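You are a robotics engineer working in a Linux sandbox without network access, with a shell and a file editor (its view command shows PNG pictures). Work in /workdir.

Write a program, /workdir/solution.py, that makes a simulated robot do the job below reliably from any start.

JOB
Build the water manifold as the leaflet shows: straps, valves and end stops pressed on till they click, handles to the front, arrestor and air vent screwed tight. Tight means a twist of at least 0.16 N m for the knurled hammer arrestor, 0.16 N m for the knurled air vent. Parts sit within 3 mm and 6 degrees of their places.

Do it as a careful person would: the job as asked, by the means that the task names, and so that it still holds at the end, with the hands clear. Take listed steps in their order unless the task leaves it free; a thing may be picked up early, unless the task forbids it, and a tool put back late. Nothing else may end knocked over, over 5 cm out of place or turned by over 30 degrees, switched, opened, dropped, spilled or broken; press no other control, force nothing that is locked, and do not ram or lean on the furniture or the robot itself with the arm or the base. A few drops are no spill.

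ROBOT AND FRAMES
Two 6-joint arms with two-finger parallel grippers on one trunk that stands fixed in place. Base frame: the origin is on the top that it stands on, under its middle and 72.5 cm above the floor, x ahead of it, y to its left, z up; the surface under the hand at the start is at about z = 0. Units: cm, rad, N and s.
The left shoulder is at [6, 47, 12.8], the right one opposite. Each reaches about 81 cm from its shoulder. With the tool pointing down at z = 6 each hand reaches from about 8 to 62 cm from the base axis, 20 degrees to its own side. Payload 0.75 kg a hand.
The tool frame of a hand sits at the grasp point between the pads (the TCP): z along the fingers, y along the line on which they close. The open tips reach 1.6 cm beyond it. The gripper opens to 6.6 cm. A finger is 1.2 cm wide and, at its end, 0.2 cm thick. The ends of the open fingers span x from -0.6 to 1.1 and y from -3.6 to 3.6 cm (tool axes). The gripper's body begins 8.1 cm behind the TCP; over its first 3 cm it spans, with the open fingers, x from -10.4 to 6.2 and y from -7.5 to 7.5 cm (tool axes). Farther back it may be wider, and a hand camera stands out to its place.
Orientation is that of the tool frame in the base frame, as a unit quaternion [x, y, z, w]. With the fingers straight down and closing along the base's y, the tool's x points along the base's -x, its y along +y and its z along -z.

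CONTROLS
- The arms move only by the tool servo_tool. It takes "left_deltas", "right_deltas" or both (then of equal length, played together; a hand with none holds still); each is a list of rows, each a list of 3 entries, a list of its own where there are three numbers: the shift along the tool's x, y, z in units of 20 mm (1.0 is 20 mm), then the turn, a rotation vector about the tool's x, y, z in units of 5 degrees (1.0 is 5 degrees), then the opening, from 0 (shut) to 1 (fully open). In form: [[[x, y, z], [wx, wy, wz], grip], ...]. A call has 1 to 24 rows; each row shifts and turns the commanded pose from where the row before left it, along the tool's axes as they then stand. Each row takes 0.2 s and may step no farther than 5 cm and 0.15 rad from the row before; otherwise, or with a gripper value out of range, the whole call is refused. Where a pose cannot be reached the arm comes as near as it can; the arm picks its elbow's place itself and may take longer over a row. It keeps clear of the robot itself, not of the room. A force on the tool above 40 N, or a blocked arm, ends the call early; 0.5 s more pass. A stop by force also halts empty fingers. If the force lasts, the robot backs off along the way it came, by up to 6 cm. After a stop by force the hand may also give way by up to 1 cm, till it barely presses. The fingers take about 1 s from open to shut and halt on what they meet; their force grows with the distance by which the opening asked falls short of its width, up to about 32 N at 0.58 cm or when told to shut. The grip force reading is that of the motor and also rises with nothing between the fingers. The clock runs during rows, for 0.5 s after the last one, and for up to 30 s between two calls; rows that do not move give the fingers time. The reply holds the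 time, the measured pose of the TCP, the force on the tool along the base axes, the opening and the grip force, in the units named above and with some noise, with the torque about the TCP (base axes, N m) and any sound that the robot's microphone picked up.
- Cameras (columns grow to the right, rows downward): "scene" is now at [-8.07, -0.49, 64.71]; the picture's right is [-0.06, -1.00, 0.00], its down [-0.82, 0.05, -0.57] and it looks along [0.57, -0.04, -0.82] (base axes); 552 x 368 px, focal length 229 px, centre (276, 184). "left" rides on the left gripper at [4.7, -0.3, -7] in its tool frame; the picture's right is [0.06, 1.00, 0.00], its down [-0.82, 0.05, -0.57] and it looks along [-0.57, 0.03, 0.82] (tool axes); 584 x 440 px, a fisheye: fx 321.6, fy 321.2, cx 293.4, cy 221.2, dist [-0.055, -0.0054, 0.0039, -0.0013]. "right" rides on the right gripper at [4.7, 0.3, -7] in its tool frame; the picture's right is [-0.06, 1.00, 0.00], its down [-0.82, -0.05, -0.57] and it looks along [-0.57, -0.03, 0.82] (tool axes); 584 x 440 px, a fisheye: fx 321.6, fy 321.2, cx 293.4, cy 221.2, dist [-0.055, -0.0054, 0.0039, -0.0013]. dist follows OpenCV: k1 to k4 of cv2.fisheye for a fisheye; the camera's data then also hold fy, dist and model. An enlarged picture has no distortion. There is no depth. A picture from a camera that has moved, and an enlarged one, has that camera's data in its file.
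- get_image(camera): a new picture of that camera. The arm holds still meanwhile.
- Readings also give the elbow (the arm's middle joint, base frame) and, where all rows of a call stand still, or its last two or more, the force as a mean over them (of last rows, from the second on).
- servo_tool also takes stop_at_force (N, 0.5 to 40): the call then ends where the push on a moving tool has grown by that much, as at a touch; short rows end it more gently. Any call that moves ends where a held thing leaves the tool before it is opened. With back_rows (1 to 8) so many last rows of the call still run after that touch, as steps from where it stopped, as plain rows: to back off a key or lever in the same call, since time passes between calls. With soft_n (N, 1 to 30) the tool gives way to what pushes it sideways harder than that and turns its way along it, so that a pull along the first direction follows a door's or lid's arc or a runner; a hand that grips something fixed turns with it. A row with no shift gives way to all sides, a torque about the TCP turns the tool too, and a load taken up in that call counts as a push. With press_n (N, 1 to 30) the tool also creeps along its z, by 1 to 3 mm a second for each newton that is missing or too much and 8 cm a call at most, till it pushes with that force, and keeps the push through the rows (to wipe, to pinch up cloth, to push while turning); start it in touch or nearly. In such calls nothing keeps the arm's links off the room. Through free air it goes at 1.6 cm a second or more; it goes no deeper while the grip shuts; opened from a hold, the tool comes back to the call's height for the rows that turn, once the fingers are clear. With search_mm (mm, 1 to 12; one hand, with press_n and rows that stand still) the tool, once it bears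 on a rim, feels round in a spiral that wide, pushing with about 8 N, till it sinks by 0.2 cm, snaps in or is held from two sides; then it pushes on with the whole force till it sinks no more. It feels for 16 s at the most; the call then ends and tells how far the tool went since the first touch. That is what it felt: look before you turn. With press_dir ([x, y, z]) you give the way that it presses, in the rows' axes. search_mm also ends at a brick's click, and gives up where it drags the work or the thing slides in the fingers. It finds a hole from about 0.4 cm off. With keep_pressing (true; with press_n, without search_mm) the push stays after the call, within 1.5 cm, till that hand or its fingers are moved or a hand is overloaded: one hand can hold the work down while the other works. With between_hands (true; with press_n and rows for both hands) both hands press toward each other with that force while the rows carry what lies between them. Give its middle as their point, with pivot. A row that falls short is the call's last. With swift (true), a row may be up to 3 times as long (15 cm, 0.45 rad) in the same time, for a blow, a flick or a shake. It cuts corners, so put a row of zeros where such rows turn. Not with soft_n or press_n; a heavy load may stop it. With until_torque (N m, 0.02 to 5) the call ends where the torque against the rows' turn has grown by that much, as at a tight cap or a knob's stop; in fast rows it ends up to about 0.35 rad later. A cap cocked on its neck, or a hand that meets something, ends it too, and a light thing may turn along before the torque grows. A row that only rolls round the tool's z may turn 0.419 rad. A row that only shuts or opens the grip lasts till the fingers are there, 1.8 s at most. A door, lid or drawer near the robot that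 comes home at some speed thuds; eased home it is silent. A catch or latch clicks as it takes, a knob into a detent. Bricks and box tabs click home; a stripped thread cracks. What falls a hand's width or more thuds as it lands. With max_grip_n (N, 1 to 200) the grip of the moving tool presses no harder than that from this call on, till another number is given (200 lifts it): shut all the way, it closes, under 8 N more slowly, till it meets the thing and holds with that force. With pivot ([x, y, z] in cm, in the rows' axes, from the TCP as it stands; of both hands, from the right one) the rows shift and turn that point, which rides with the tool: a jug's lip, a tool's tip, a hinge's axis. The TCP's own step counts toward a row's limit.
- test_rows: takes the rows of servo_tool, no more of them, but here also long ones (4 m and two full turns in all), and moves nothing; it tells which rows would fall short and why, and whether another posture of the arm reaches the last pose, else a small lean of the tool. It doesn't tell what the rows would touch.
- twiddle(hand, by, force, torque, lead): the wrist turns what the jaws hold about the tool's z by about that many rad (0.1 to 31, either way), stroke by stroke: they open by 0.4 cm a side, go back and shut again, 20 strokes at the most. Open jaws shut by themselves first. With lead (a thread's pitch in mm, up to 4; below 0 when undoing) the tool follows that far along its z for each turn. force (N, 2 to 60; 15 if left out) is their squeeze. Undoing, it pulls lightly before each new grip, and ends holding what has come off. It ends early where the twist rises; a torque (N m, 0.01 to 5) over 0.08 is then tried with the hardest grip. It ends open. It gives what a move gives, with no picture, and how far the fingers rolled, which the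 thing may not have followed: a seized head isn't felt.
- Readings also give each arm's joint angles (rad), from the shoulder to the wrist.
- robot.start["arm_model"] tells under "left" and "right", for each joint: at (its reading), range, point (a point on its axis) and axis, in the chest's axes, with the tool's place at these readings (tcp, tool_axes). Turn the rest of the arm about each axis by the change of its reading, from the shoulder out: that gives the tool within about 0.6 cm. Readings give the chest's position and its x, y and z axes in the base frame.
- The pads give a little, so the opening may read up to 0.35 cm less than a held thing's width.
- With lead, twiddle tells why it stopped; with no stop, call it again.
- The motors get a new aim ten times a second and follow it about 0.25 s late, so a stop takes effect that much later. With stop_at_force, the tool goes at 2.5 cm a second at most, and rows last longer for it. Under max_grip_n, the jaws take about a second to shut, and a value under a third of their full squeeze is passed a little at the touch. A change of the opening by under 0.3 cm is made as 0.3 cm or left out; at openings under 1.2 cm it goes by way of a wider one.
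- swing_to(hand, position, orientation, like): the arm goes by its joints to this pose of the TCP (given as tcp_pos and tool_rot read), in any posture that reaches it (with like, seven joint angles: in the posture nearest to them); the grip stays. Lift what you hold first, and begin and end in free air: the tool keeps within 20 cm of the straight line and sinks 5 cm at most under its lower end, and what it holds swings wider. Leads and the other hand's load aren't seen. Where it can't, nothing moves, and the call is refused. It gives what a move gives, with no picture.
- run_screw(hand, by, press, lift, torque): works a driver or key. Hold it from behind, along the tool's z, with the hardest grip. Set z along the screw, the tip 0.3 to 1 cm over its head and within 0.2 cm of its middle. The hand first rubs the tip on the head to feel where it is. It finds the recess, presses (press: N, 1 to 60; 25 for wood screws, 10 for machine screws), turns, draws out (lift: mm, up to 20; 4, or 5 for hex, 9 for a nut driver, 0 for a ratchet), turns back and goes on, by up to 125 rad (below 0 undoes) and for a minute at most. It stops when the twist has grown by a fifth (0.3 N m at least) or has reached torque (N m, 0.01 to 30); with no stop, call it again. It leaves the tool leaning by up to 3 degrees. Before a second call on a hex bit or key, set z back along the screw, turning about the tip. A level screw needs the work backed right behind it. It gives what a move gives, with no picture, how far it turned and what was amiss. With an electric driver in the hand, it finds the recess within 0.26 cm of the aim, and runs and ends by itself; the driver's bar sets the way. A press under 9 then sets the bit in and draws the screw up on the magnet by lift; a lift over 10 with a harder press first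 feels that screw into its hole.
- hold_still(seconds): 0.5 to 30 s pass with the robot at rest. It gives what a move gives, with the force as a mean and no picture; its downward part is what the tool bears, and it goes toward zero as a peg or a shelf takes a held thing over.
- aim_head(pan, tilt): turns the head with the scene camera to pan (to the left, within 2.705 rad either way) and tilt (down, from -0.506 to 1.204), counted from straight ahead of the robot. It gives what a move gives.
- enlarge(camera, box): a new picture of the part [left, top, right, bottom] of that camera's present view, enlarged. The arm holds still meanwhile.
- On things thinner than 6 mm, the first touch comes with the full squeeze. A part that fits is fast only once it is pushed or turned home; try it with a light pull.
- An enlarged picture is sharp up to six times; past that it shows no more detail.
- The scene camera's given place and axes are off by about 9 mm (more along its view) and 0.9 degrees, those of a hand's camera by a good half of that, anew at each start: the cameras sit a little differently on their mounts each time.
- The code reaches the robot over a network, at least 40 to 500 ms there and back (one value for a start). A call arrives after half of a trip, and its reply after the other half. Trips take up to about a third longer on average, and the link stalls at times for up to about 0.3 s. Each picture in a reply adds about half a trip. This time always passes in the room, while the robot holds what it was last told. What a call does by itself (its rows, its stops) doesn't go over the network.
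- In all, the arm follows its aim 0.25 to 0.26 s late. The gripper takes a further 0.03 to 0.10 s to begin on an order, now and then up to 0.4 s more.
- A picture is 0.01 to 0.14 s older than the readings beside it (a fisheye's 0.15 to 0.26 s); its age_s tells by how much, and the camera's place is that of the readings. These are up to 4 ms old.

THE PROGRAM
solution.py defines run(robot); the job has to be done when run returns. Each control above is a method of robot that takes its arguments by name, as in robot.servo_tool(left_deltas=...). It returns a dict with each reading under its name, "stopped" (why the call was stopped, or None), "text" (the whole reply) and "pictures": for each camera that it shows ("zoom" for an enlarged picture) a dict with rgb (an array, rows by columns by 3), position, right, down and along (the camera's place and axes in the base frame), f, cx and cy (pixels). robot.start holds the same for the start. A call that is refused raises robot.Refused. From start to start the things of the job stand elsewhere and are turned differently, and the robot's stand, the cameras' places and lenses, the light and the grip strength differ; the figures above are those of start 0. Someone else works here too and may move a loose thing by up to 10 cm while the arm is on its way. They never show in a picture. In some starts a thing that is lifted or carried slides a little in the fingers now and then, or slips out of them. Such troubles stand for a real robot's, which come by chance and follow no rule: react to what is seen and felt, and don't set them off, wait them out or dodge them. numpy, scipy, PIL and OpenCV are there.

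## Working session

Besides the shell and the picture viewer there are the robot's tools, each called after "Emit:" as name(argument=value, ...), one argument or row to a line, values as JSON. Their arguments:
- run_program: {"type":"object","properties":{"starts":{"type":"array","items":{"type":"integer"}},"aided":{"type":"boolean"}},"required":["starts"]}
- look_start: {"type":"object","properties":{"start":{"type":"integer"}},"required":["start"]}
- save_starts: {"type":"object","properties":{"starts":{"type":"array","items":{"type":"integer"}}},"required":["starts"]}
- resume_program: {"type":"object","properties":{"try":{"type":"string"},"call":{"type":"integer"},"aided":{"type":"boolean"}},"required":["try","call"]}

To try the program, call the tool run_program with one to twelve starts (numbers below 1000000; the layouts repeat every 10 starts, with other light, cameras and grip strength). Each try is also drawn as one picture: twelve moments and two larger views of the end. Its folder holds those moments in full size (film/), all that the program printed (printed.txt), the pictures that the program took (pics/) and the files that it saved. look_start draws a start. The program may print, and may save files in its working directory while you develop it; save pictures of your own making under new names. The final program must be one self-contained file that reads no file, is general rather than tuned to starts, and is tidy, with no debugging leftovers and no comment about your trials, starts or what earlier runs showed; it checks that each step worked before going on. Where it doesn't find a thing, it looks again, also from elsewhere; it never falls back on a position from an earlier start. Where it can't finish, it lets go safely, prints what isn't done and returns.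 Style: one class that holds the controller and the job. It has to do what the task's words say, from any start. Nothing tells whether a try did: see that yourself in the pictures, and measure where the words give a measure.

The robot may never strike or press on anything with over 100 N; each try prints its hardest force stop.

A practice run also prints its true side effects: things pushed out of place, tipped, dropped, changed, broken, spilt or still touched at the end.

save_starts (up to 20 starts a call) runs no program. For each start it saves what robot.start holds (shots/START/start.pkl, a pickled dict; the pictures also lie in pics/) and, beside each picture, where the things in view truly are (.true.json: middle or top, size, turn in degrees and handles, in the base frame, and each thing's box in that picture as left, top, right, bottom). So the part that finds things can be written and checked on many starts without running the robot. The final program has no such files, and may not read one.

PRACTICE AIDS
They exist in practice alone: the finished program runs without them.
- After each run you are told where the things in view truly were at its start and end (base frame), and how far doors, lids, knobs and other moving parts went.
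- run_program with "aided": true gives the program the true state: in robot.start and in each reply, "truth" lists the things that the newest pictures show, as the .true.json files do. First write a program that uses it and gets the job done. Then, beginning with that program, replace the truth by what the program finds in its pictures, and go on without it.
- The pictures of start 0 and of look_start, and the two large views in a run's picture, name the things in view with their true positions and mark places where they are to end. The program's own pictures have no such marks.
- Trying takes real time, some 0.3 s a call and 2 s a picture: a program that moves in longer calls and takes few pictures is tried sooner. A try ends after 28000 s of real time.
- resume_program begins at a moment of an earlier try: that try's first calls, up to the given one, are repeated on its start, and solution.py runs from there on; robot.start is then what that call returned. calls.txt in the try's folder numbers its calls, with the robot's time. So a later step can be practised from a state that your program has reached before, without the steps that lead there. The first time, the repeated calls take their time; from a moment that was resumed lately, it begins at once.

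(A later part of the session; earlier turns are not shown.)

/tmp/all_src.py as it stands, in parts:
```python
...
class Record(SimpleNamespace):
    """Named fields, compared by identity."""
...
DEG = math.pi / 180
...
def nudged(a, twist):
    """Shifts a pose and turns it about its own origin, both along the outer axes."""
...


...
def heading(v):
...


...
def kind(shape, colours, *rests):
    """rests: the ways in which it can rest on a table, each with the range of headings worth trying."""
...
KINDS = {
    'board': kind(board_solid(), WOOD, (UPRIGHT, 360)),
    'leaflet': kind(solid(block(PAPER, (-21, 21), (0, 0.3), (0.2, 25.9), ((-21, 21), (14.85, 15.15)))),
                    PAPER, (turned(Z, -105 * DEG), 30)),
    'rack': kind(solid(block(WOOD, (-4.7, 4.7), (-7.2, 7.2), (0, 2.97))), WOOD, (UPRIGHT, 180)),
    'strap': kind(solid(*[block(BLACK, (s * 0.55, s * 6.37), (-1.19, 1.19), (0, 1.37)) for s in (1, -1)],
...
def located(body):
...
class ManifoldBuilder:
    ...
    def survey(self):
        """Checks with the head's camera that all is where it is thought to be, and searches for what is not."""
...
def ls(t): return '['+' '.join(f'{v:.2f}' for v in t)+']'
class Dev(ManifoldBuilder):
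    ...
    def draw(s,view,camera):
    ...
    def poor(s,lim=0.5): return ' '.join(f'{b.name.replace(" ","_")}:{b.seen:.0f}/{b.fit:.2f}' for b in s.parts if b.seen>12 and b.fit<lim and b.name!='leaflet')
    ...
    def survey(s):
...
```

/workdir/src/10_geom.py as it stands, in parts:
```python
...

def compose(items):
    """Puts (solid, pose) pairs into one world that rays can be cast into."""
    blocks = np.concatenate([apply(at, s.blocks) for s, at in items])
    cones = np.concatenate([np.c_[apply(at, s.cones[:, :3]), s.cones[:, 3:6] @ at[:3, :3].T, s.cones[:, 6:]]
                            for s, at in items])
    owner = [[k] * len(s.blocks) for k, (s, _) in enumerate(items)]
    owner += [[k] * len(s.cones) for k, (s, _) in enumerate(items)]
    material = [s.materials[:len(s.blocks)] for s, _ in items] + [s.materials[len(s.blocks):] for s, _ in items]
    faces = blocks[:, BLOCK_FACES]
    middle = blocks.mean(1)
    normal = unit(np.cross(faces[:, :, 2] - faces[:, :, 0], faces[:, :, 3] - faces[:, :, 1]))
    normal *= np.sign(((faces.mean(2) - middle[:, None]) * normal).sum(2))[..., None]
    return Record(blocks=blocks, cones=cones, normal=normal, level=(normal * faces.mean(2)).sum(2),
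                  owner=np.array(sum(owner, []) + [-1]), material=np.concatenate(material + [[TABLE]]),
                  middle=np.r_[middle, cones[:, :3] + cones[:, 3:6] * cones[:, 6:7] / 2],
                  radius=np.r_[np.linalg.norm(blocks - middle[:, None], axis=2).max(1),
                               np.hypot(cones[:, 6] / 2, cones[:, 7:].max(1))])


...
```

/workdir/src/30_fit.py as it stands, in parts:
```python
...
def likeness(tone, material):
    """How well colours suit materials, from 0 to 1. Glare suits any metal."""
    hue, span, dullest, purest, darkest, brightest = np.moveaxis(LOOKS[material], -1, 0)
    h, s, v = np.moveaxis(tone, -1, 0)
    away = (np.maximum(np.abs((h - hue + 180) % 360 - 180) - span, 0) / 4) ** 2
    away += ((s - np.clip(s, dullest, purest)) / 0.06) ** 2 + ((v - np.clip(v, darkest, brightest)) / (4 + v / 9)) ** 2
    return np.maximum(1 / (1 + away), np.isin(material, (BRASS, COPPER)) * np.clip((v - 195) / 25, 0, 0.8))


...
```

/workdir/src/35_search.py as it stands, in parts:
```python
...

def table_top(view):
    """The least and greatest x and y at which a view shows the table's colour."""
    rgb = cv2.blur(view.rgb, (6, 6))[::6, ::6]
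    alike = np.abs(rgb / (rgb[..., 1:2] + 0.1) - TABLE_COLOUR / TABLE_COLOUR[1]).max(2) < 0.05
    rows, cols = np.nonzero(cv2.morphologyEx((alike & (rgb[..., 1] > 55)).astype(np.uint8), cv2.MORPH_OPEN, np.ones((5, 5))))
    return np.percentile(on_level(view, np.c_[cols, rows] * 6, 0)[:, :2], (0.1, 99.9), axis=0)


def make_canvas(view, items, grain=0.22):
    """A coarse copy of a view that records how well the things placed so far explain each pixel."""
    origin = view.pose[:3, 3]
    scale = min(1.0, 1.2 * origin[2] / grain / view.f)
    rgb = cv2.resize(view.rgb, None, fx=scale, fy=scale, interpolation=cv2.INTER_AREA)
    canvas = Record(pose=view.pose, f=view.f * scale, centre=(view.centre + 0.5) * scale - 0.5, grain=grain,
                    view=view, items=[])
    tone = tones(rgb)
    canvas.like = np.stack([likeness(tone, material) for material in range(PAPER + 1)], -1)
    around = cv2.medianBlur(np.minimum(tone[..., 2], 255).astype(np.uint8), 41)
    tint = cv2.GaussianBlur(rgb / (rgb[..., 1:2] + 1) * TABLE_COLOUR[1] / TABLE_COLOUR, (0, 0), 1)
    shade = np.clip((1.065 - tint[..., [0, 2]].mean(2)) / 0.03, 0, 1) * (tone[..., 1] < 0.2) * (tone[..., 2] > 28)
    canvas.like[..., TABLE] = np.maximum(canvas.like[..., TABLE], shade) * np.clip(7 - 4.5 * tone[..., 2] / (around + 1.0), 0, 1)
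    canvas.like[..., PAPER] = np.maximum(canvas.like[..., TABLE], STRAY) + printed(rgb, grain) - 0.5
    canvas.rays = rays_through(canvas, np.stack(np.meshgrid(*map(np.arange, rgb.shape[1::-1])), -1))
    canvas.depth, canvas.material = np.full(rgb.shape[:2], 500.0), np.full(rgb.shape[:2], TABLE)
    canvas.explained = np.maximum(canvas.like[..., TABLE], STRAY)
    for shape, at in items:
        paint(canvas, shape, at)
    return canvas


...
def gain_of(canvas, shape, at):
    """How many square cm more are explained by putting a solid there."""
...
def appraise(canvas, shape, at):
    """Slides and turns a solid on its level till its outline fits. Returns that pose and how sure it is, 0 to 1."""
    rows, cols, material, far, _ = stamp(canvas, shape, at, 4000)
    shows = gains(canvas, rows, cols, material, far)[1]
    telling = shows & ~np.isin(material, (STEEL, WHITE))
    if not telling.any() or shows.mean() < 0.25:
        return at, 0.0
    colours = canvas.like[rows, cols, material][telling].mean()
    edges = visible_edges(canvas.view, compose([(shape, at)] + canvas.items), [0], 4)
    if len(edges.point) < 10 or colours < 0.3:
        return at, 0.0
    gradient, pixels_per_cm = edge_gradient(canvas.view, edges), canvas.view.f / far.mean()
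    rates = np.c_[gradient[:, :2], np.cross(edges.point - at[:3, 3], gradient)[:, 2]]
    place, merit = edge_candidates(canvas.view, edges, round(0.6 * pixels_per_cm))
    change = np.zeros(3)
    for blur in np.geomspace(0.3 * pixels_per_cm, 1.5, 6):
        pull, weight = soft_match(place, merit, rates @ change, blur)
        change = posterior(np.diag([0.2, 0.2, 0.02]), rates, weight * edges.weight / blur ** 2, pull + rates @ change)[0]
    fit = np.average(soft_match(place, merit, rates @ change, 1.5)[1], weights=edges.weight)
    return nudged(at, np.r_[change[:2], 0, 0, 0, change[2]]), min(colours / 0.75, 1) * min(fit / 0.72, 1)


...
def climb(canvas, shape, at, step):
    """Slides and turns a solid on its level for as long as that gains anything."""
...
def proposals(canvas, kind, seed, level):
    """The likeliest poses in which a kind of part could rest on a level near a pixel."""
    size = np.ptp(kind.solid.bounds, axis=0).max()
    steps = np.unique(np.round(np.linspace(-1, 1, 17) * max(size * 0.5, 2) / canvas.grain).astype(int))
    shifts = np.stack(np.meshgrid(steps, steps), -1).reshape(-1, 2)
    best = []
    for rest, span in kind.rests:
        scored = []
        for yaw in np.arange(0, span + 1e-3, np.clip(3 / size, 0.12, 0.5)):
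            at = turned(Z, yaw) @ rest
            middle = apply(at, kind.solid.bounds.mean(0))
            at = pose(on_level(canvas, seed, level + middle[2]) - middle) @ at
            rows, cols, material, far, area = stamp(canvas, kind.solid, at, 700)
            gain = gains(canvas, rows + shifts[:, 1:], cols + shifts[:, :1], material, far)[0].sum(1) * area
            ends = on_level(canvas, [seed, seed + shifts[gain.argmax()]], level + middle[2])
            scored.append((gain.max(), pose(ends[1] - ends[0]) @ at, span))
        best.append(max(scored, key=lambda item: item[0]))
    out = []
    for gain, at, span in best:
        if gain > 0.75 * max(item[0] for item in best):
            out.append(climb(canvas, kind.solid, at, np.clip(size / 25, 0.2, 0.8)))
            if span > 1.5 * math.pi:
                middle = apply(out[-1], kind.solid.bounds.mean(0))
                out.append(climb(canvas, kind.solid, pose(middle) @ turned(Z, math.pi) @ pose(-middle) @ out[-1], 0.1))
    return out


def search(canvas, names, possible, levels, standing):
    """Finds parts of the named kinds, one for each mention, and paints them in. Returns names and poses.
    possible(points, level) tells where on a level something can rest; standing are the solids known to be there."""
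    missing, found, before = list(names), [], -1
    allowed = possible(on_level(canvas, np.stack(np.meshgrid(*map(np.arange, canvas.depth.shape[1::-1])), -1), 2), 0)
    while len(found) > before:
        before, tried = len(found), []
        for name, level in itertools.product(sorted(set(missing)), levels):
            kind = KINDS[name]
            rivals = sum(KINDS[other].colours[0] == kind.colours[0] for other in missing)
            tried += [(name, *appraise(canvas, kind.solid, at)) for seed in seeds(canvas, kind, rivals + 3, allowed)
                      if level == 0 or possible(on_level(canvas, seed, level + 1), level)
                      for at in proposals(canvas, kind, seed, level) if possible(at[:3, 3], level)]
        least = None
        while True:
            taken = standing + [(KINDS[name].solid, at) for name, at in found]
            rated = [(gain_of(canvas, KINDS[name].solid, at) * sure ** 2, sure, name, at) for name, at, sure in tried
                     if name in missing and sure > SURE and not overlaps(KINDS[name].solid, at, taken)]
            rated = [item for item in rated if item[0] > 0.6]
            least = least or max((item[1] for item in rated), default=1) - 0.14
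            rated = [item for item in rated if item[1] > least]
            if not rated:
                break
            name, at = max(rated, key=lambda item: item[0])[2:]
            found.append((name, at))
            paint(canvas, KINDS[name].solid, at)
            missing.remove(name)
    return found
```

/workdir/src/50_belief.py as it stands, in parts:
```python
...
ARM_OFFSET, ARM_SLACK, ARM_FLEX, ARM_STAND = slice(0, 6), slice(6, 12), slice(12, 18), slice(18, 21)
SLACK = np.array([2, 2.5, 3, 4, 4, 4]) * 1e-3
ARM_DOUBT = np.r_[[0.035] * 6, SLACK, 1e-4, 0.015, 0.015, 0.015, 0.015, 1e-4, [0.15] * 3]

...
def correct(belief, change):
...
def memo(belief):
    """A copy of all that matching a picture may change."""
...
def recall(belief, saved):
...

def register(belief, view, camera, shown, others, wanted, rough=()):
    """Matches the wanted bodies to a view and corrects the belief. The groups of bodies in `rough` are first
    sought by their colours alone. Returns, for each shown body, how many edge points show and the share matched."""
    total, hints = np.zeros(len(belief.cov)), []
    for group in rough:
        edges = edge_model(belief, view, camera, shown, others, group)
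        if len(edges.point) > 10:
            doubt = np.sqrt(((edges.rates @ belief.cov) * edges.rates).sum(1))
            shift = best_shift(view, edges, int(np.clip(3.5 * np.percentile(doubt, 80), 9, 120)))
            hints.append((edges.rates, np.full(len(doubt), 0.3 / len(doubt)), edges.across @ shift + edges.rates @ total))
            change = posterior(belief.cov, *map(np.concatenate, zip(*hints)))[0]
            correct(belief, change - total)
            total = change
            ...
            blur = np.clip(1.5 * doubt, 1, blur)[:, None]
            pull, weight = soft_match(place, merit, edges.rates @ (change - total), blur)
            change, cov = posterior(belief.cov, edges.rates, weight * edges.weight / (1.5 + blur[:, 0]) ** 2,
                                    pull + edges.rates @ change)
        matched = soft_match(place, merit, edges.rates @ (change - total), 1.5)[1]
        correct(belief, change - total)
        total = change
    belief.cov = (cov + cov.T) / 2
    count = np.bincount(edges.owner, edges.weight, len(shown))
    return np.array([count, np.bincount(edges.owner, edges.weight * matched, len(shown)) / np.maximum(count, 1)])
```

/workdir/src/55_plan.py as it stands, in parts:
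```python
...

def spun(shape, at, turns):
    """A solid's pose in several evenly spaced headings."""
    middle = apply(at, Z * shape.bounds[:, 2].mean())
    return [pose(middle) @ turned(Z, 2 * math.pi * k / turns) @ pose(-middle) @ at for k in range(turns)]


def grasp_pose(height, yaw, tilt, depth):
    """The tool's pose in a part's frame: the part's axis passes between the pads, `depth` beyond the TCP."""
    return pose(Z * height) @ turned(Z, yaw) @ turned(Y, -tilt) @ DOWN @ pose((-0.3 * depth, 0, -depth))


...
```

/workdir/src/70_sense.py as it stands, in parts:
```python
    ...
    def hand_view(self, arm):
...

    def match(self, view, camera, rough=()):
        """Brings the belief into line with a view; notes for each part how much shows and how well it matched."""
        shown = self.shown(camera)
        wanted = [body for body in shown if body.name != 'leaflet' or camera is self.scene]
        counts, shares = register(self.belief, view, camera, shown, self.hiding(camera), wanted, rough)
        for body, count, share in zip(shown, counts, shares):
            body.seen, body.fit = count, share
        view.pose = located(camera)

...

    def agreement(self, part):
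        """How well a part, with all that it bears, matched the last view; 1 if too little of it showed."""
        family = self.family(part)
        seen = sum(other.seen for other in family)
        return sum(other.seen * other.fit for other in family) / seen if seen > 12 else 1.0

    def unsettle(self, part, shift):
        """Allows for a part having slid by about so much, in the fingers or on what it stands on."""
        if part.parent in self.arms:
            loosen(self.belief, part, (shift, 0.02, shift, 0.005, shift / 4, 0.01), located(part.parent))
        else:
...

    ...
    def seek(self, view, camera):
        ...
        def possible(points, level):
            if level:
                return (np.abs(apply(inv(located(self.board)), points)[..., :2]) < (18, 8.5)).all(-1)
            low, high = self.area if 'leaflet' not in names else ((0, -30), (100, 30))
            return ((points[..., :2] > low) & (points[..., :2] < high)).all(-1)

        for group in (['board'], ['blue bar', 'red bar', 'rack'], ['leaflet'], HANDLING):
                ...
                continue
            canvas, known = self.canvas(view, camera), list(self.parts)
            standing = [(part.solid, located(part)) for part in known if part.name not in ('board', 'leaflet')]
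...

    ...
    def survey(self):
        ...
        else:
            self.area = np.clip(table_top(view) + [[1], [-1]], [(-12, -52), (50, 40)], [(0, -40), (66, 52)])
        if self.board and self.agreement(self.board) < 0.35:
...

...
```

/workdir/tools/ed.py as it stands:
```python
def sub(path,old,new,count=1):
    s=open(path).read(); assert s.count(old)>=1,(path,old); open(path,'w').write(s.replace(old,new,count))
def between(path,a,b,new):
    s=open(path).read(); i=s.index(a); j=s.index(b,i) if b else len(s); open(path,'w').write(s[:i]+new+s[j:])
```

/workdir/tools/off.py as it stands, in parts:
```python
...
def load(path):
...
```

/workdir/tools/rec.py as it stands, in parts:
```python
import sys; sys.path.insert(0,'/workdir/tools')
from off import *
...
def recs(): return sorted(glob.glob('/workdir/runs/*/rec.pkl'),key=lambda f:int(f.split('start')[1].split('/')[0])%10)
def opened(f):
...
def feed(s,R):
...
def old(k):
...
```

```bash
cd /workdir && cat > /tmp/e.py <<'E'
import sys; sys.path.insert(0,'/workdir/tools')
from ed import *
between('src/35_search.py',"            if span > 1.5 * math.pi:","    return out","""            if span > 1.5 * math.pi:
                others = spun(kind.solid, out[-1], 16 if size < 8 and at[2, 2] > 0.5 else 2)[1:]
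                out.append(climb(canvas, kind.solid, max(others, key=lambda other: gain_of(canvas, kind.solid, other)), 0.2))
""")
s=open('src/55_plan.py').read(); i=s.index('def spun'); j=s.index('def grasp_pose'); f=s[i:j]; open('src/55_plan.py','w').write(s[:i]+s[j:])
sub('src/10_geom.py','def compose',f+'def compose')
E
python3 /tmp/e.py; cd tools; export OMP_NUM_THREADS=1; (python3 rec_survey.py 0 > /tmp/s0.txt 2>&1 &  python3 rec_survey.py 1 > /tmp/s1.txt 2>&1; wait); cat /tmp/s0.txt /tmp/s1.txt
```

```text
100 25s [ -6. -52.  55.  52.] 0.97 missing [] | 
102 24s [ -9. -52.  66.  52.] 0.95 missing [] | 
104 29s [ -8. -52.  66.  52.] 1.01 missing [] | 
106 21s [ -8. -52.  51.  52.] 1.10 missing [] | 
108 24s [-11. -52.  66.  52.] 1.10 missing [] | 
10 29s [ -5. -52.  66.  52.] 0.89 missing [] | 
12 22s [ -8. -52.  66.  52.] 0.99 missing [] | 
14 26s [ -9. -52.  66.  52.] 1.00 missing [] | 
16 21s [-10. -44.  66.  51.] 0.92 missing [] | 
18 22s [-10. -40.  50.  52.] 1.02 missing [] | WRONG strap[42.28 1.53] d43.0 a0 y62 23/0.68
101 22s [-10. -44.  50.  40.] 0.89 missing ['vent'] | WRONG strap[36.70 2.86] d51.0 a0 y69 27/0.72
103 22s [ -8. -52.  66.  52.] 1.00 missing [] | 
105 28s [ -5. -52.  66.  52.] 1.12 missing [] | WRONG end stop[45.16 -28.57] d0.5 a90 y152 24/0.81
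7 28s [-12. -52.  61.  52.] 0.90 missing [] | 
109 30s [-12. -52.  59.  52.] 0.97 missing ['board', 'vent', 'blue valve', 'rack'] | WRONG red pipe[10.05 -4.31] d31.3 a90 y3 40/0.74 ; WRONG blue pipe[24.96 -4.41] d25.1 a90 y3 38/0.75 ; WRONG blue pipe[26.13 26.90] d2.3 a0 y87 31/0.59
11 26s [-12. -52.  66.  52.] 0.84 missing ['end stop', 'end stop'] | 
13 26s [-10. -52.  66.  52.] 0.98 missing [] | 
15 30s [ -4. -40.  66.  52.] 1.22 missing [] | WRONG end stop[44.95 -26.99] d0.2 a90 y150 25/0.82
17 28s [-12. -52.  60.  51.] 0.93 missing [] | 
19 22s [-12. -52.  62.  50.] 0.99 missing [] | 
```

```bash
cd /workdir/tools && export OMP_NUM_THREADS=1; cat > /tmp/d.py <<'E'
import sys; sys.path.insert(0,'/workdir/tools')
import off
from rec import *
o=off.appraise; want=sys.argv[2:]
def ap(c,sh,at):
    a,su=o(c,sh,at); n=[k for k,v in KINDS.items() if v.solid is sh][0]
    if n in want and su>0.3: print(n,ls(a[:3,3]),round(heading(a[:3,0])/DEG),round(a[2,2]),f'{su:.2f} g{gain_of(c,sh,a):.1f}')
    return a,su
off.appraise=ap
k=int(sys.argv[1])
k,st,R=old(k) if 10<=k<20 else opened(f'/workdir/runs/028_start{k}/rec.pkl'); s=Dev(Record(start=st)); feed(s,R[:5]); s.n=k; s.survey()
print([(n,ls(at[:3,3]),round(heading(at[:3,0])/DEG)) for n,at in pickle.load(open('/workdir/layouts.pkl','rb'))[k%10] if n in want])
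E
python3 /tmp/d.py 109 board | head; python3 /tmp/d.py 18 strap | head -20; python3 /tmp/d.py 11 'end stop' | tail -22; cat > /tmp/q.py <<'E'
import pickle,numpy as np
D=pickle.load(open('/tmp/rec/col.pkl','rb')); T=np.array([113,124,112])
for k,d in D.items():
    f=lambda x:((x/(x[:,1:2]+1)*124/T)[:,[0,2]].mean(1))
    b=d[7]; t=d[0]; t=t[(t[:,1]<70)&(t[:,1]>25)]; b=b[b[:,1]>25]
    print(k,'strap',np.percentile(f(b),[5,50]),np.median(b,0),np.percentile(b[:,1],95),'shade',np.percentile(f(t),[50,95]),np.median(t,0),len(t))
E
python3 /tmp/q.py
```

```text
board [17.12 -4.18 0.00] -91 1 0.61 g302.9
board [17.14 -4.24 0.00] 89 1 0.54 g276.6
board [17.12 -4.22 -0.00] -91 1 0.62 g294.9
board [17.14 -4.27 -0.00] 89 1 0.55 g272.6
board [17.15 -4.27 0.00] 89 1 0.54 g272.3
board [17.13 -4.20 0.00] -91 1 0.62 g302.1
board [17.14 -3.89 0.00] -91 1 0.61 g285.1
board [17.22 -3.92 0.00] 89 1 0.50 g264.8
[('board', '[16.90 -5.01 0.02]', -90)]
strap [39.19 33.29 0.00] 170 1 1.00 g21.3
strap [39.19 33.29 0.00] 170 1 1.00 g21.2
strap [39.18 33.29 0.00] 170 1 1.00 g21.3
strap [42.28 1.56 -0.00] 92 1 0.91 g5.5
[('strap', '[39.84 32.33 0.00]', 169), ('strap', '[37.29 -41.82 0.00]', 31)]
end stop [37.65 -30.75 0.00] 0 1 0.65 g1.9
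end stop [38.72 -31.49 1.35] 146 0 0.63 g1.8
end stop [36.51 -30.04 1.35] -32 0 0.64 g1.7
end stop [14.13 14.83 0.00] 0 1 0.35 g1.3
end stop [32.34 -29.71 0.00] 0 1 0.62 g1.4
end stop [31.28 -30.76 1.35] 52 0 0.44 g0.9
end stop [32.90 -28.24 1.35] -120 0 0.44 g1.0
end stop [44.31 -44.71 1.35] 146 0 0.42 g0.4
end stop [42.07 -43.30 1.35] -31 0 0.47 g0.5
end stop [44.70 -28.49 0.00] 0 1 0.60 g4.0
end stop [45.83 -29.07 1.35] 153 0 0.72 g4.0
end stop [43.47 -27.86 1.35] -28 0 0.73 g3.9
end stop [16.65 26.90 0.00] 0 1 0.60 g6.9
end stop [17.62 28.01 1.35] -132 0 0.63 g7.5
end stop [15.71 25.88 1.35] 48 0 0.69 g7.3
end stop [37.65 -30.75 0.00] 0 1 0.65 g1.9
end stop [38.72 -31.49 1.35] 146 0 0.63 g1.8
end stop [36.51 -30.04 1.35] -32 0 0.64 g1.7
end stop [32.34 -29.71 0.00] 0 1 0.62 g1.4
end stop [31.28 -30.76 1.35] 52 0 0.44 g0.9
end stop [32.90 -28.24 1.35] -120 0 0.44 g1.0
[('end stop', '[30.71 -28.76 -0.00]', 0), ('end stop', '[36.04 -29.81 -0.00]', 0)]
100 strap [1.04259379 1.07874996] [42.899086 43.648827 44.685402] 52.63165 shade [0.96094468 1.00632427] [51.670574 55.171097 45.30912 ] 58
101 strap [1.02060562 1.0619079 ] [40.379665 42.93533  44.680683] 54.000694 shade [0.95150848 0.996805  ] [47.98116  51.670807 42.78663 ] 69
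102 strap [1.04169213 1.07581465] [40.098473 40.647938 40.551216] 47.52294 shade [0.96688404 1.00048988] [56.656906 61.449554 53.7079  ] 112
103 strap [1.04566529 1.08119399] [34.79283  35.824776 36.797646] 50.111908 shade [0.95532853 0.99420571] [50.411297 53.576355 45.626648] 103
104 strap [1.03205456 1.07029781] [30.177837 30.576717 31.22955 ] 44.374393 shade [0.95000668 0.99084474] [51.28381  56.04883  47.024635] 104
105 strap [0.99593283 1.0737614 ] [32.979454 32.285595 31.893045] 55.590828 shade [0.96153149 1.003622  ] [50.66268  56.715942 48.54615 ] 80
106 strap [1.02684284 1.08014846] [33.247524 33.94962  35.687943] 56.0385 shade [0.96635111 1.01630341] [51.488613 55.76025  48.39482 ] 125
7 strap [1.01031025 1.05397743] [40.472477 42.369465 42.772892] 59.740044 shade [0.93636825 0.98463765] [45.827847 49.931732 41.626167] 182
108 strap [1.04927955 1.07106572] [42.12124  43.569656 44.14746 ] 56.311577 shade [0.96958583 1.04542919] [52.461582 56.235596 49.801582] 132
109 strap [1.02091325 1.05444841] [39.631554 41.03305  42.01617 ] 60.01882 shade [0.95358896 0.99281217] [51.405148 56.85805  47.3328  ] 157
10 strap [1.02352218 1.06127553] [40.972107 42.061287 41.025246] 60.15068 shade [0.94672943 0.96399169] [50.324837 56.495438 48.21627 ] 70
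11 strap [1.01802288 1.05664048] [28.869465 32.34752  35.007576] 39.15314 shade [0.95206693 0.98904375] [47.203156 57.094128 53.35573 ] 228
12 strap [1.04256946 1.0809969 ] [47.88004 48.964   50.5    ] 65.58725 shade [0.9617157  0.99902201] [45.410378 48.598877 42.248512] 180
13 strap [1.03801373 1.06752784] [33.250187 34.288734 34.84478 ] 49.904617 shade [0.95503929 0.99567993] [51.591316 57.00331  48.40028 ] 72
14 strap [1.01486839 1.06845832] [33.8028   34.720764 35.188354] 51.45406 shade [0.95082664 0.99327531] [50.868095 56.586327 48.966694] 100
15 strap [1.01762608 1.07471376] [36.190052 37.43282  37.494656] 62.585083 shade [0.96097664 0.9910203 ] [49.452568 54.401806 46.505577] 95
16 strap [1.03652509 1.07692497] [32.52303 32.63634 33.00258] 53.00826 shade [0.96256831 1.00983529] [54.661266 60.298267 51.841053] 87
17 strap [1.02769361 1.08001713] [38.009453 38.90299  40.99043 ] 77.97184 shade [0.9559776  0.99311984] [49.315376 54.09828  46.50228 ] 220
18 strap [1.03852143 1.07368845] [39.24491  42.891167 46.04738 ] 71.78119 shade [0.95972492 1.01059526] [50.78311 52.98379 45.44935] 107
19 strap [1.01733106 1.07472878] [40.354237 41.413025 42.35193 ] 73.44708 shade [0.95219348 0.99782578] [48.203903 53.569378 46.459267] 173
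```

```bash
cd /workdir && cat > /tmp/e.py <<'E'
import sys; sys.path.insert(0,'/workdir/tools')
from ed import *
sub('src/35_search.py',"(1.065 - tint","(1.025 - tint")
sub('src/35_search.py',"""    change = np.zeros(3)
    for blur in np.geomspace(0.3 * pixels_per_cm, 1.5, 6):""","""    change, finest = np.zeros(3), max(1.5, 0.008 * np.ptp(shape.bounds, axis=0).max() * pixels_per_cm)
    for blur in np.geomspace(0.3 * pixels_per_cm, finest, 6):""")
sub('src/35_search.py',"rates @ change, 1.5)[1], weights","rates @ change, finest)[1], weights")
sub('src/35_search.py',"""    return nudged(at, np.r_[change[:2], 0, 0, 0, change[2]]), min(colours / 0.75, 1) * min(fit / 0.72, 1)""",
"""    sure = min(colours / 0.75, 1) * min(fit / 0.75, 1) * (0.93 + 0.07 * at[2, 2])
    return nudged(at, np.r_[change[:2], 0, 0, 0, change[2]]), sure""")
sub('src/30_fit.py',"np.clip((v - 195) / 25, 0, 0.8)","np.clip((v - 170) / 30, 0, 0.8)")
sub('src/35_search.py',"max(2) < 0.05","max(2) < 0.065")
sub('src/35_search.py',"""    possible(points, level) tells where on a level something can rest; standing""","""    possible(points, level) tells how likely something rests at such places; standing""")
sub('src/70_sense.py','''            low, high = self.area if 'leaflet' not in names else ((0, -30), (100, 30))
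            return ((points[..., :2] > low) & (points[..., :2] < high)).all(-1)
''','''            likely, allowed = (((points[..., :2] > low) & (points[..., :2] < high)).all(-1) for low, high in areas)
            return allowed * (0.3 + 0.7 * likely)
''')
sub('src/70_sense.py','''            canvas, known =''','''            areas = [((0, -30), (100, 30))] * 2 if 'leaflet' in names else [self.area, ((-12, -52), (66, 52))]
            canvas, known =''')
sub('src/70_sense.py',"np.clip(table_top(view) + [[1], [-1]], [(-12, -52), (50, 40)], [(0, -40), (66, 52)])","table_top(view)")
E
python3 /tmp/e.py; cd tools; export OMP_NUM_THREADS=1; (python3 rec_survey.py 0 > /tmp/s0.txt 2>&1 &  python3 rec_survey.py 1 > /tmp/s1.txt 2>&1; wait); cat /tmp/s0.txt /tmp/s1.txt
```

```text
100 23s [ -7. -61.  71.  61.] 0.97 missing [] | 
102 21s [-10. -64.  72.  55.] 0.95 missing [] | 
104 27s [ -9. -66.  74.  53.] 1.01 missing [] | 
106 25s [ -9. -63.  75.  55.] 1.10 missing [] | 
108 24s [-12. -66.  70.  54.] 1.10 missing [] | 
10 24s [ -6. -61.  77.  60.] 0.89 missing [] | 
12 20s [ -9. -62.  75.  57.] 0.99 missing [] | 
14 25s [-10. -64.  72.  55.] 1.00 missing [] | 
16 21s [-11. -62.  71.  53.] 0.92 missing [] | 
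18 24s [-11. -62.  71.  57.] 1.02 missing [] | 
101 26s [-11. -60.  50.  53.] 0.89 missing [] | 
103 29s [ -9. -63.  71.  53.] 1.00 missing [] | 
105 29s [ -6. -60.  77.  59.] 1.12 missing [] | 
7 29s [-19. -69.  63.  53.] 0.90 missing [] | 
109 22s [-17. -60.  60.  54.] 0.97 missing [] | 
11 22s [-16. -65.  93. 101.] 0.84 missing [] | 
13 22s [-11. -66.  74.  56.] 0.98 missing [] | 
15 31s [ -6. -23.  78.  62.] 1.22 missing ['vent', 'red valve', 'end stop'] | WRONG strap[41.27 -7.05] d26.6 a0 y77 30/0.69
17 26s [-19. -64.  62.  52.] 0.93 missing [] | 
19 30s [-20. -67.  63.  51.] 0.99 missing [] | 
```

```bash
cd /workdir && cat > /tmp/e.py <<'E'
import sys; sys.path.insert(0,'/workdir/tools')
from ed import *
sub('src/35_search.py',"The least and greatest x and y at","The least and greatest x at")
sub('src/35_search.py',"0)[:, :2], (0.1, 99.9), axis=0)","0)[:, 0], (0.1, 99.9))")
sub('src/70_sense.py','''            likely, allowed = (((points[..., :2] > low) & (points[..., :2] < high)).all(-1) for low, high in areas)
            return allowed * (0.3 + 0.7 * likely)
''','''            x, (far, wide) = points[..., 0], (100, 30) if 'leaflet' in names else (66, 52)
            allowed = (x > -12) & (x < far) & (np.abs(points[..., 1]) < wide)
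            return allowed * np.where((x > self.edges[0]) & (x < self.edges[1]), 1, 0.4)
''')
sub('src/70_sense.py','''            areas = [((0, -30), (100, 30))] * 2 if 'leaflet' in names else [self.area, ((-12, -52), (66, 52))]
''','')
sub('src/70_sense.py',"self.area = table_top","self.edges = table_top")
sub('src/60_control.py',"self.area","self.edges")
sub('tools/rec_survey.py',"s.area.","s.edges.")
E
python3 /tmp/e.py; cd tools; export OMP_NUM_THREADS=1; cat > rec_cal.py <<'E'
from rec import *
def overall(s):
    P=[p for p in s.parts if p.name!='leaflet']; n=sum(p.seen for p in P); return n,sum(p.seen*p.fit for p in P)/max(n,1)
if __name__=='__main__':
  for f in recs()[int(sys.argv[1])::2]:
    k,st,R=opened(f); s=load(f'cp_S_{k}.pkl'); feed(s,R[5:]); out=f'{k} '; cnt={}
    for i,(c,r,p) in enumerate(R[5:]):
        arm=s.arms[c=='right']; v=s.hand_view(arm); v.pose=located(arm.camera); cnt[c]=cnt.get(c,0)+1; t0=time.time()
        if cnt[c]==1: s.orient(v,arm) if hasattr(s,'orient') else s.match(v,arm.camera,[arm.fingers,s.parts])
        else: s.match(v,arm.camera)
        s.n=k*10+i; s.draw(v,arm.camera); n,fit=overall(s); out+=f' {c[0]}{n:.0f}/{fit:.2f}'+(f'({time.time()-t0:.0f}s f{np.mean([f.fit for f in arm.fingers]):.2f})' if cnt[c]==1 else '')
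    print(out,'\n     ',ls(s.arms[0].error[:6]/DEG),ls(s.arms[1].error[:6]/DEG),flush=True)
E
python3 rec_survey.py 1 15 101; (python3 rec_cal.py 0 > /tmp/s0.txt 2>&1 &  python3 rec_cal.py 1 > /tmp/s1.txt 2>&1; wait); cat /tmp/s0.txt /tmp/s1.txt
```

```text
101 29s [-11.  50.] 0.89 missing [] | 
15 28s [-6. 78.] 1.22 missing ['vent'] | 
100  l806/0.75(1s f0.84) l550/0.75 l210/0.75 l315/0.77 l523/0.77 r689/0.74(1s f0.80) r595/0.76 r285/0.74 r223/0.80 r385/0.76 
      [0.43 -0.54 0.63 -2.49 -0.99 -0.24] [-0.21 -0.30 0.01 0.79 0.62 -3.12]
102  l836/0.77(1s f0.84) l555/0.78 l508/0.78 l183/0.80 l549/0.75 r820/0.79(1s f0.84) r549/0.75 r524/0.74 r426/0.77 r535/0.72 
      [1.89 0.21 0.39 -2.47 1.85 1.00] [-0.72 0.56 -0.49 2.89 -0.84 3.63]
104  l774/0.77(1s f0.86) l421/0.77 l467/0.78 l240/0.79 l352/0.75 r730/0.79(1s f0.83) r426/0.77 r354/0.76 r298/0.79 r439/0.77 
      [-1.29 1.20 -0.43 4.45 0.27 0.47] [-0.33 0.06 0.26 0.49 -1.15 -0.11]
106  l861/0.73(1s f0.84) l387/0.70 l443/0.76 l211/0.72 l512/0.76 r783/0.74(1s f0.81) r474/0.72 r322/0.74 r284/0.73 r447/0.75 
      [1.03 1.52 -0.75 -1.87 0.64 2.43] [-1.80 1.44 -0.52 -0.08 3.60 -0.93]
108  l953/0.73(1s f0.83) l547/0.74 l398/0.71 l294/0.73 l483/0.72 r797/0.74(1s f0.81) r438/0.75 r348/0.75 r300/0.76 r447/0.77 
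      [-0.32 -0.84 0.61 -0.17 -2.15 -0.30] [-0.89 -0.04 0.03 1.85 0.33 -0.20]
101  l927/0.74(1s f0.84) l527/0.75 l486/0.76 l261/0.80 l436/0.77 r754/0.77(1s f0.84) r510/0.76 r307/0.79 r291/0.78 r446/0.78 
      [-1.35 1.90 -0.87 4.71 1.31 0.84] [-1.18 -0.08 -0.10 1.81 0.99 -0.81]
103  l781/0.72(1s f0.84) l468/0.73 l397/0.72 l182/0.80 l437/0.73 r764/0.76(1s f0.82) r513/0.73 r474/0.75 r352/0.74 r340/0.77 
      [1.29 0.70 -0.34 -2.16 1.45 1.11] [1.64 0.93 -0.61 -4.63 -0.57 0.57]
105  l724/0.76(1s f0.86) l417/0.76 l310/0.79 l295/0.77 l508/0.79 r648/0.77(1s f0.85) r467/0.78 r259/0.73 r169/0.77 r361/0.77 
      [-0.17 0.99 -0.54 0.97 1.00 0.34] [-1.03 0.03 0.28 1.87 0.18 -1.02]
7  l964/0.76(1s f0.86) l677/0.74 l698/0.78 l414/0.75 l490/0.73 r673/0.74(1s f0.83) r411/0.74 r535/0.75 r369/0.76 r350/0.76 
      [-1.04 -0.23 0.34 -0.68 -3.36 1.59] [2.48 0.61 -0.05 -9.01 1.18 0.49]
109  l962/0.74(1s f0.82) l599/0.74 l632/0.76 l371/0.76 l474/0.72 r858/0.75(1s f0.85) r503/0.74 r544/0.75 r414/0.77 r423/0.73 
      [0.57 0.34 -0.59 -1.82 1.37 -2.02] [-0.49 1.12 -0.60 -0.22 3.20 -2.91]
```

```bash
cd /workdir && cut -c1-250 runs/027_start7/log.txt | sed -n 25,110p
```

```text
[37 106s] FILL 1 blue bar
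[37 106s] PICK blue bar [35.87 -5.11 2.38] right cost 0.07 tilt -0 h 2.1 w 2.56  to [20.94 -5.58 2.98]
[39 113s]   look blue_bar 322/0.54 moved [0.27 2.46 0.00 0.36 0.02 1.51]  | poor board:35/0.11 red_bar:159/0.21
[41 116s]   look blue_bar 346/0.48  | poor blue_bar:346/0.48 red_bar:79/0.08
[43 120s]   settled 2 [-0.10 -0.09 -0.12 -0.31 0.18 0.01]
[46 123s]   look  load 319/0.63 slid [-0.11 -0.00 0.05 -0.22 4.25 0.08] | poor red_bar:129/0.17
[46 123s]   in hand [0.21 0.00 -0.17 0.13 -4.41 0.20] w 2.55 grip 33.1
[48 127s]   look board 132/0.54 load 301/0.62  | poor red_bar:143/0.22
[50 130s]   look board 107/0.55 load 301/0.62  | poor red_bar:81/0.28
[51 132s]   settled 1 [-0.01 0.08 0.11 0.15 -0.18 0.02]
[56 139s]   press 6  went [-0.00 0.00 -0.03 -0.03 -0.03 0.04] over 0.58 F [0.5, -4.3, 3.7] w 2.55
[57 140s]   press 6  went [-0.01 -0.00 -0.01 -0.00 0.05 0.03] over  F [1.2, -3.5, 3.6] w 2.55
[61 145s]   look board 572/0.51  | poor board:242/0.49 red_bar:156/0.28 rack:15/0.08 blue_valve:14/0.11
[61 145s] SETBACK the blue bar is not home
[68 151s]   forget vent [9.40 -22.88 1.80] 51/0.13
[68 151s] SURVEY 4s missing ['vent'] poor blue_bar:176/0.38
[68 151s] FILL 1 blue bar
[68 151s] PICK blue bar [21.00 -5.61 5.75] right cost 0.05 tilt -0 h 2.1 w 2.56  to [20.90 -5.66 2.97]
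[70 160s]   look board 591/0.55  | poor red_bar:168/0.27 rack:17/0.13 blue_valve:16/0.13
[72 164s]   look board 464/0.47  | poor blue_bar:320/0.45 red_bar:95/0.28
[74 167s]   settled 2 [-0.08 0.00 0.03 0.09 0.00 0.06]
[76 170s]   > servo_tool stopped in row 5 (right hand): the held thing left the tool; the commanded pose is now the measured one  
[77 171s] SETBACK the arm was stopped on its way
[77 171s]   forget blue bar [20.93 -5.81 9.44] 320/0.45
[85 178s]   found blue bar [21.47 -8.67 4.16] up 1.0 yaw -89
[85 178s] SURVEY 9s missing ['vent'] poor 
[85 178s] FILL 1 blue bar
[85 178s] PICK blue bar [21.64 -8.58 4.16] right cost 0.06 tilt -0 h 2.1 w 2.56  to [20.92 -5.70 2.98]
[87 193s]   forget blue bar [21.64 -8.58 4.16] 130/0.63
[87 193s]   found blue bar [20.76 -10.67 4.16] up 1.0 yaw -90
[87 193s]   look blue_bar 0/1.00  | poor red_bar:176/0.24 blue_bar:315/0.35
[87 193s] SETBACK the blue bar is not where it was thought to be
[94 206s]   forget blue bar [21.02 -10.49 4.17] 144/0.11
[94 206s] SURVEY 18s missing ['blue bar', 'vent'] poor 
[96 229s]   found blue bar [21.16 -9.71 4.16] up 1.0 yaw 90
[96 229s] FILL 1 blue bar
[96 229s] PICK blue bar [21.25 -9.82 4.16] right cost 0.17 tilt -0 h 2.1 w 2.56  to [20.92 -5.69 3.00]
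[98 244s]   forget blue bar [21.25 -9.82 4.16] 87/0.47
[98 244s]   found blue bar [20.93 -0.00 4.16] up 1.0 yaw 90
[98 244s]   found vent [21.29 -33.86 3.57] up 1.0 yaw 0
[98 244s]   look blue_bar 0/1.00  | poor board:264/0.32 red_bar:115/0.26 end_stop:14/0.01 blue_bar:182/0.30 vent:27/0.30
[98 244s] SETBACK the blue bar is not where it was thought to be
[105 259s]   forget blue bar [20.48 -0.17 4.17] 135/0.09
[105 259s]   forget vent [21.14 -34.10 3.58] 45/0.07
[105 259s] SURVEY 15s missing ['blue bar', 'vent'] poor 
[107 279s]   found blue bar [21.32 -4.04 4.16] up 1.0 yaw -90
[107 279s] FILL 1 blue bar
[107 279s] PICK blue bar [21.38 -4.43 4.16] right cost 0.05 tilt -0 h 2.1 w 2.56  to [20.92 -5.67 3.01]
[109 302s]   look blue_bar 338/0.43 moved [-0.28 0.01 0.05 0.88 0.07 0.68]  | poor red_bar:162/0.22 rack:21/0.12 blue_bar:338/0.43
[111 304s]   forget blue bar [21.10 -4.46 4.21] 338/0.43
[111 304s]   found blue bar [20.81 5.23 4.16] up 1.0 yaw 91
[111 304s]   look blue_bar 0/1.00  | poor board:187/0.43 red_bar:66/0.26 blue_bar:230/0.36
[111 304s] SETBACK the blue bar is not where it was thought to be
[118 321s]   forget blue bar [20.71 5.75 4.17] 145/0.10
[118 321s] SURVEY 12s missing ['blue bar', 'vent'] poor 
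[120 339s]   found blue bar [21.11 1.51 4.16] up 1.0 yaw 91
[120 339s] FILL 1 blue bar
[120 339s] PICK blue bar [21.16 1.38 4.16] right cost 0.48 tilt -0 h 2.1 w 2.56  to [20.96 -5.69 3.00]
[122 354s]   look blue_bar 322/0.53 moved [-0.03 -1.30 0.06 0.23 0.05 0.19]  | poor board:167/0.49 red_bar:132/0.26 rack:31/0.21 blue_pipe:14/0.03 blue_valve:66/0.11
[124 356s]   look blue_bar 330/0.54  | poor board:151/0.47 red_bar:45/0.29
[127 361s]   settled 3 [0.04 -0.01 0.04 -0.12 -0.12 0.24]
[130 364s]   look  load 318/0.56 slid [-0.24 -0.01 0.27 -0.02 -0.17 -0.01] | poor red_bar:105/0.23 blue_valve:18/0.07
[130 364s]   in hand [0.21 0.01 -0.23 -0.03 0.15 0.20] w 2.55 grip 32.9
[132 372s]   > servo_tool stopped in row 5 (right hand): the arm was blocked; the commanded pose is now the measured one stops so far: 1 
[133 373s]   > swing_to  stops so far: 1 
[133 373s] SETBACK the arm was stopped on its way
[134 374s]   > swing_to  stops so far: 1 
[135 375s]   > swing_to  stops so far: 1 
[135 375s] PUT DOWN blue bar
[136 381s]   > servo_tool stopped in row 23 (right hand): the held thing left the tool; the commanded pose is now the measured one stops so far: 1 
[137 382s]   > swing_to  stops so far: 1 
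```

```bash
cd /workdir && cat > /tmp/e.py <<'E'
import sys; sys.path.insert(0,'/workdir/tools')
from ed import *
sub('src/50_belief.py',"ARM_DOUBT = np.r_[[0.035] * 6,","ARM_DOUBT = np.r_[0.028, 0.028, 0.028, 0.07, 0.04, 0.04,")
sub('src/50_belief.py','''def register(belief, view, camera, shown, others, wanted, rough=()):
    """Matches the wanted bodies to a view and corrects the belief. The groups of bodies in `rough` are first
    sought by their colours alone. Returns, for each shown body, how many edge points show and the share matched."""
    total, hints = np.zeros(len(belief.cov)), []
''','''def weakest_share(across, weight, matched):
    """The share of some edge points that matched, in the direction in which it is least."""
    angles = np.arange(12) * math.pi / 12
    weights = (across @ [np.cos(angles), np.sin(angles)]) ** 4 * weight[:, None]
    usual = (weight @ matched) / max(weight.sum(), 1)
    return ((matched @ weights + 3 * usual) / (weights.sum(0) + 3)).min()


def register(belief, view, camera, shown, others, wanted, rough=(), guess=0):
    """Matches the wanted bodies to a view, starting from a guessed change of state, and corrects the belief.
    The groups of bodies in `rough` are first sought by their colours alone.
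    Returns, for each shown body, how many edge points show and how well they matched."""
    total, hints = np.zeros(len(belief.cov)) + guess, []
    correct(belief, total)
''')
between('src/50_belief.py',"    count = np.bincount(edges.owner",None,"""    return np.array([(edges.weight[own].sum(), weakest_share(edges.across[own], edges.weight[own], matched[own]))
                     for own in edges.owner == np.arange(len(shown))[:, None]]).T
""")
sub('src/70_sense.py',"def match(self, view, camera, rough=()):","def match(self, view, camera, rough=(), guess=0):")
sub('src/70_sense.py',"wanted, rough)","wanted, rough, guess)")
sub('src/70_sense.py','''    def agreement(self, part):
        """How well a part, with all that it bears, matched the last view; 1 if too little of it showed."""
        family = self.family(part)
''','''    def agreement(self, part=None):
        """How well a part with all that it bears, or else all parts, matched the last view; 1 if too little showed."""
        family = self.family(part) if part else self.parts
''')
sub('src/70_sense.py','''    def unsettle''','''    def orient(self, view, arm):
        """Matches a view of a hand's camera that may be far from where it is read, from several first guesses."""
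        before, best = memo(self.belief), (-1, None)
        for attempt in range(16):
            guess = np.zeros(len(self.belief.cov))
            guess[arm.slot][ARM_OFFSET] = np.random.default_rng(attempt).normal(0, ARM_DOUBT[ARM_OFFSET]) * (attempt > 0)
            recall(self.belief, before)
            self.match(view, arm.camera, [arm.fingers, self.parts], guess)
            best = max(best, (self.agreement() % 1, memo(self.belief)), key=lambda item: item[0])
            if best[0] > 0.56:
                break
        recall(self.belief, best[1])

    def unsettle''')
sub('tools/rec_cal.py',"    print(out,","    print(out,'\\n     ',' '.join(bad),")
sub('tools/rec_cal.py',"cnt={}","cnt={}; bad=[]")
sub('tools/rec_cal.py',"n,fit=overall(s);","n,fit=overall(s); bad.append(s.poor(0.5));")
E
python3 /tmp/e.py; cd tools; export OMP_NUM_THREADS=1; (python3 rec_survey.py 0 > /tmp/s0.txt 2>&1 &  python3 rec_survey.py 1 > /tmp/s1.txt 2>&1; wait); cat /tmp/s0.txt /tmp/s1.txt;  (python3 rec_cal.py 0 > /tmp/s0.txt 2>&1 &  python3 rec_cal.py 1 > /tmp/s1.txt 2>&1; wait); cat /tmp/s0.txt /tmp/s1.txt
```

```text
100 24s [-7. 71.] 0.97 missing [] | 
102 22s [-10.  72.] 0.95 missing [] | 
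104 21s [-9. 74.] 1.01 missing [] | 
106 20s [-9. 75.] 1.10 missing [] | 
108 24s [-12.  70.] 1.10 missing [] | 
10 28s [-6. 77.] 0.89 missing [] | 
12 26s [-9. 75.] 0.99 missing [] | 
14 23s [-10.  72.] 1.00 missing [] | 
16 24s [-11.  71.] 0.92 missing [] | 
18 26s [-11.  71.] 1.02 missing [] | 
101 25s [-11.  50.] 0.89 missing [] | 
103 21s [-9. 71.] 1.00 missing [] | 
105 24s [-6. 77.] 1.12 missing [] | 
7 24s [-19.  63.] 0.90 missing [] | 
109 23s [-17.  60.] 0.97 missing [] | 
11 25s [-16.  93.] 0.84 missing [] | 
13 28s [-11.  74.] 0.98 missing [] | 
15 26s [-6. 78.] 1.22 missing ['vent'] | 
17 28s [-19.  62.] 0.93 missing [] | 
19 33s [-20.  63.] 0.99 missing [] | 
100  l801/0.73(1s f0.83) l550/0.71 l210/0.71 l315/0.74 l524/0.73 r689/0.70(1s f0.78) r597/0.72 r283/0.71 r225/0.77 r385/0.71 
                
      [0.49 -0.38 0.50 -2.49 -0.98 -0.19] [-0.29 -0.19 -0.05 0.77 0.62 -3.21]
102  l837/0.73(1s f0.83) l553/0.73 l511/0.76 l184/0.79 l549/0.72 r813/0.76(1s f0.84) r548/0.72 r523/0.72 r426/0.75 r532/0.69 
                
      [1.88 0.20 0.35 -2.48 1.86 1.00] [-0.70 0.53 -0.44 2.90 -0.85 3.65]
104  l775/0.72(1s f0.86) l418/0.74 l469/0.76 l240/0.75 l353/0.72 r730/0.77(1s f0.81) r432/0.74 r352/0.73 r300/0.77 r441/0.74 
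                
      [-1.28 1.14 -0.40 4.48 0.26 0.48] [-0.34 0.08 0.23 0.49 -1.15 -0.12]
106  l865/0.67(1s f0.83) l387/0.63 l448/0.73 l210/0.68 l514/0.72 r779/0.71(1s f0.79) r476/0.67 r325/0.72 r283/0.70 r446/0.72 
        blue_valve:40/0.50 board:17/0.45   blue_bar:65/0.50  red_bar:13/0.43  
      [1.02 1.42 -0.65 -1.88 0.63 2.43] [-1.77 1.37 -0.48 -0.08 3.61 -0.92]
108  l948/0.68(1s f0.81) l547/0.70 l399/0.68 l294/0.69 l483/0.68 r802/0.70(1s f0.80) r437/0.71 r346/0.72 r299/0.74 r447/0.74 
        rack:17/0.43 board:29/0.48     red_bar:15/0.46  
      [-0.32 -0.80 0.56 -0.18 -2.15 -0.29] [-0.88 -0.05 0.03 1.86 0.33 -0.19]
101  l927/0.69(1s f0.82) l524/0.71 l481/0.71 l261/0.76 l436/0.74 r760/0.74(1s f0.83) r511/0.72 r306/0.77 r290/0.73 r444/0.75 
                
      [-1.35 1.80 -0.77 4.73 1.30 0.84] [-1.17 -0.08 -0.10 1.82 0.99 -0.80]
103  l784/0.67(1s f0.82) l460/0.68 l398/0.71 l182/0.79 l435/0.69 r759/0.73(1s f0.82) r512/0.68 r476/0.71 r355/0.69 r339/0.71 
        red_bar:15/0.47      red_bar:29/0.47 strap:41/0.48 
      [1.28 0.79 -0.38 -2.17 1.47 1.15] [1.57 0.86 -0.51 -4.65 -0.59 0.56]
105  l728/0.73(1s f0.85) l418/0.74 l310/0.78 l295/0.74 l508/0.76 r648/0.74(1s f0.84) r466/0.74 r258/0.67 r170/0.74 r362/0.73 
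                
      [-0.17 0.94 -0.49 0.98 1.00 0.33] [-1.03 0.03 0.26 1.89 0.18 -1.02]
7  l964/0.71(1s f0.85) l675/0.70 l694/0.75 l414/0.73 l490/0.69 r678/0.71(1s f0.80) r411/0.71 r532/0.73 r371/0.72 r352/0.73 
                
      [-1.03 -0.20 0.31 -0.68 -3.37 1.61] [2.47 0.57 -0.04 -9.06 1.18 0.49]
109  l957/0.68(1s f0.80) l599/0.71 l638/0.73 l368/0.74 l473/0.68 r854/0.72(1s f0.83) r503/0.70 r541/0.71 r416/0.74 r426/0.69 
                
      [0.58 0.34 -0.55 -1.82 1.37 -2.02] [-0.50 1.09 -0.57 -0.23 3.20 -2.94]
```

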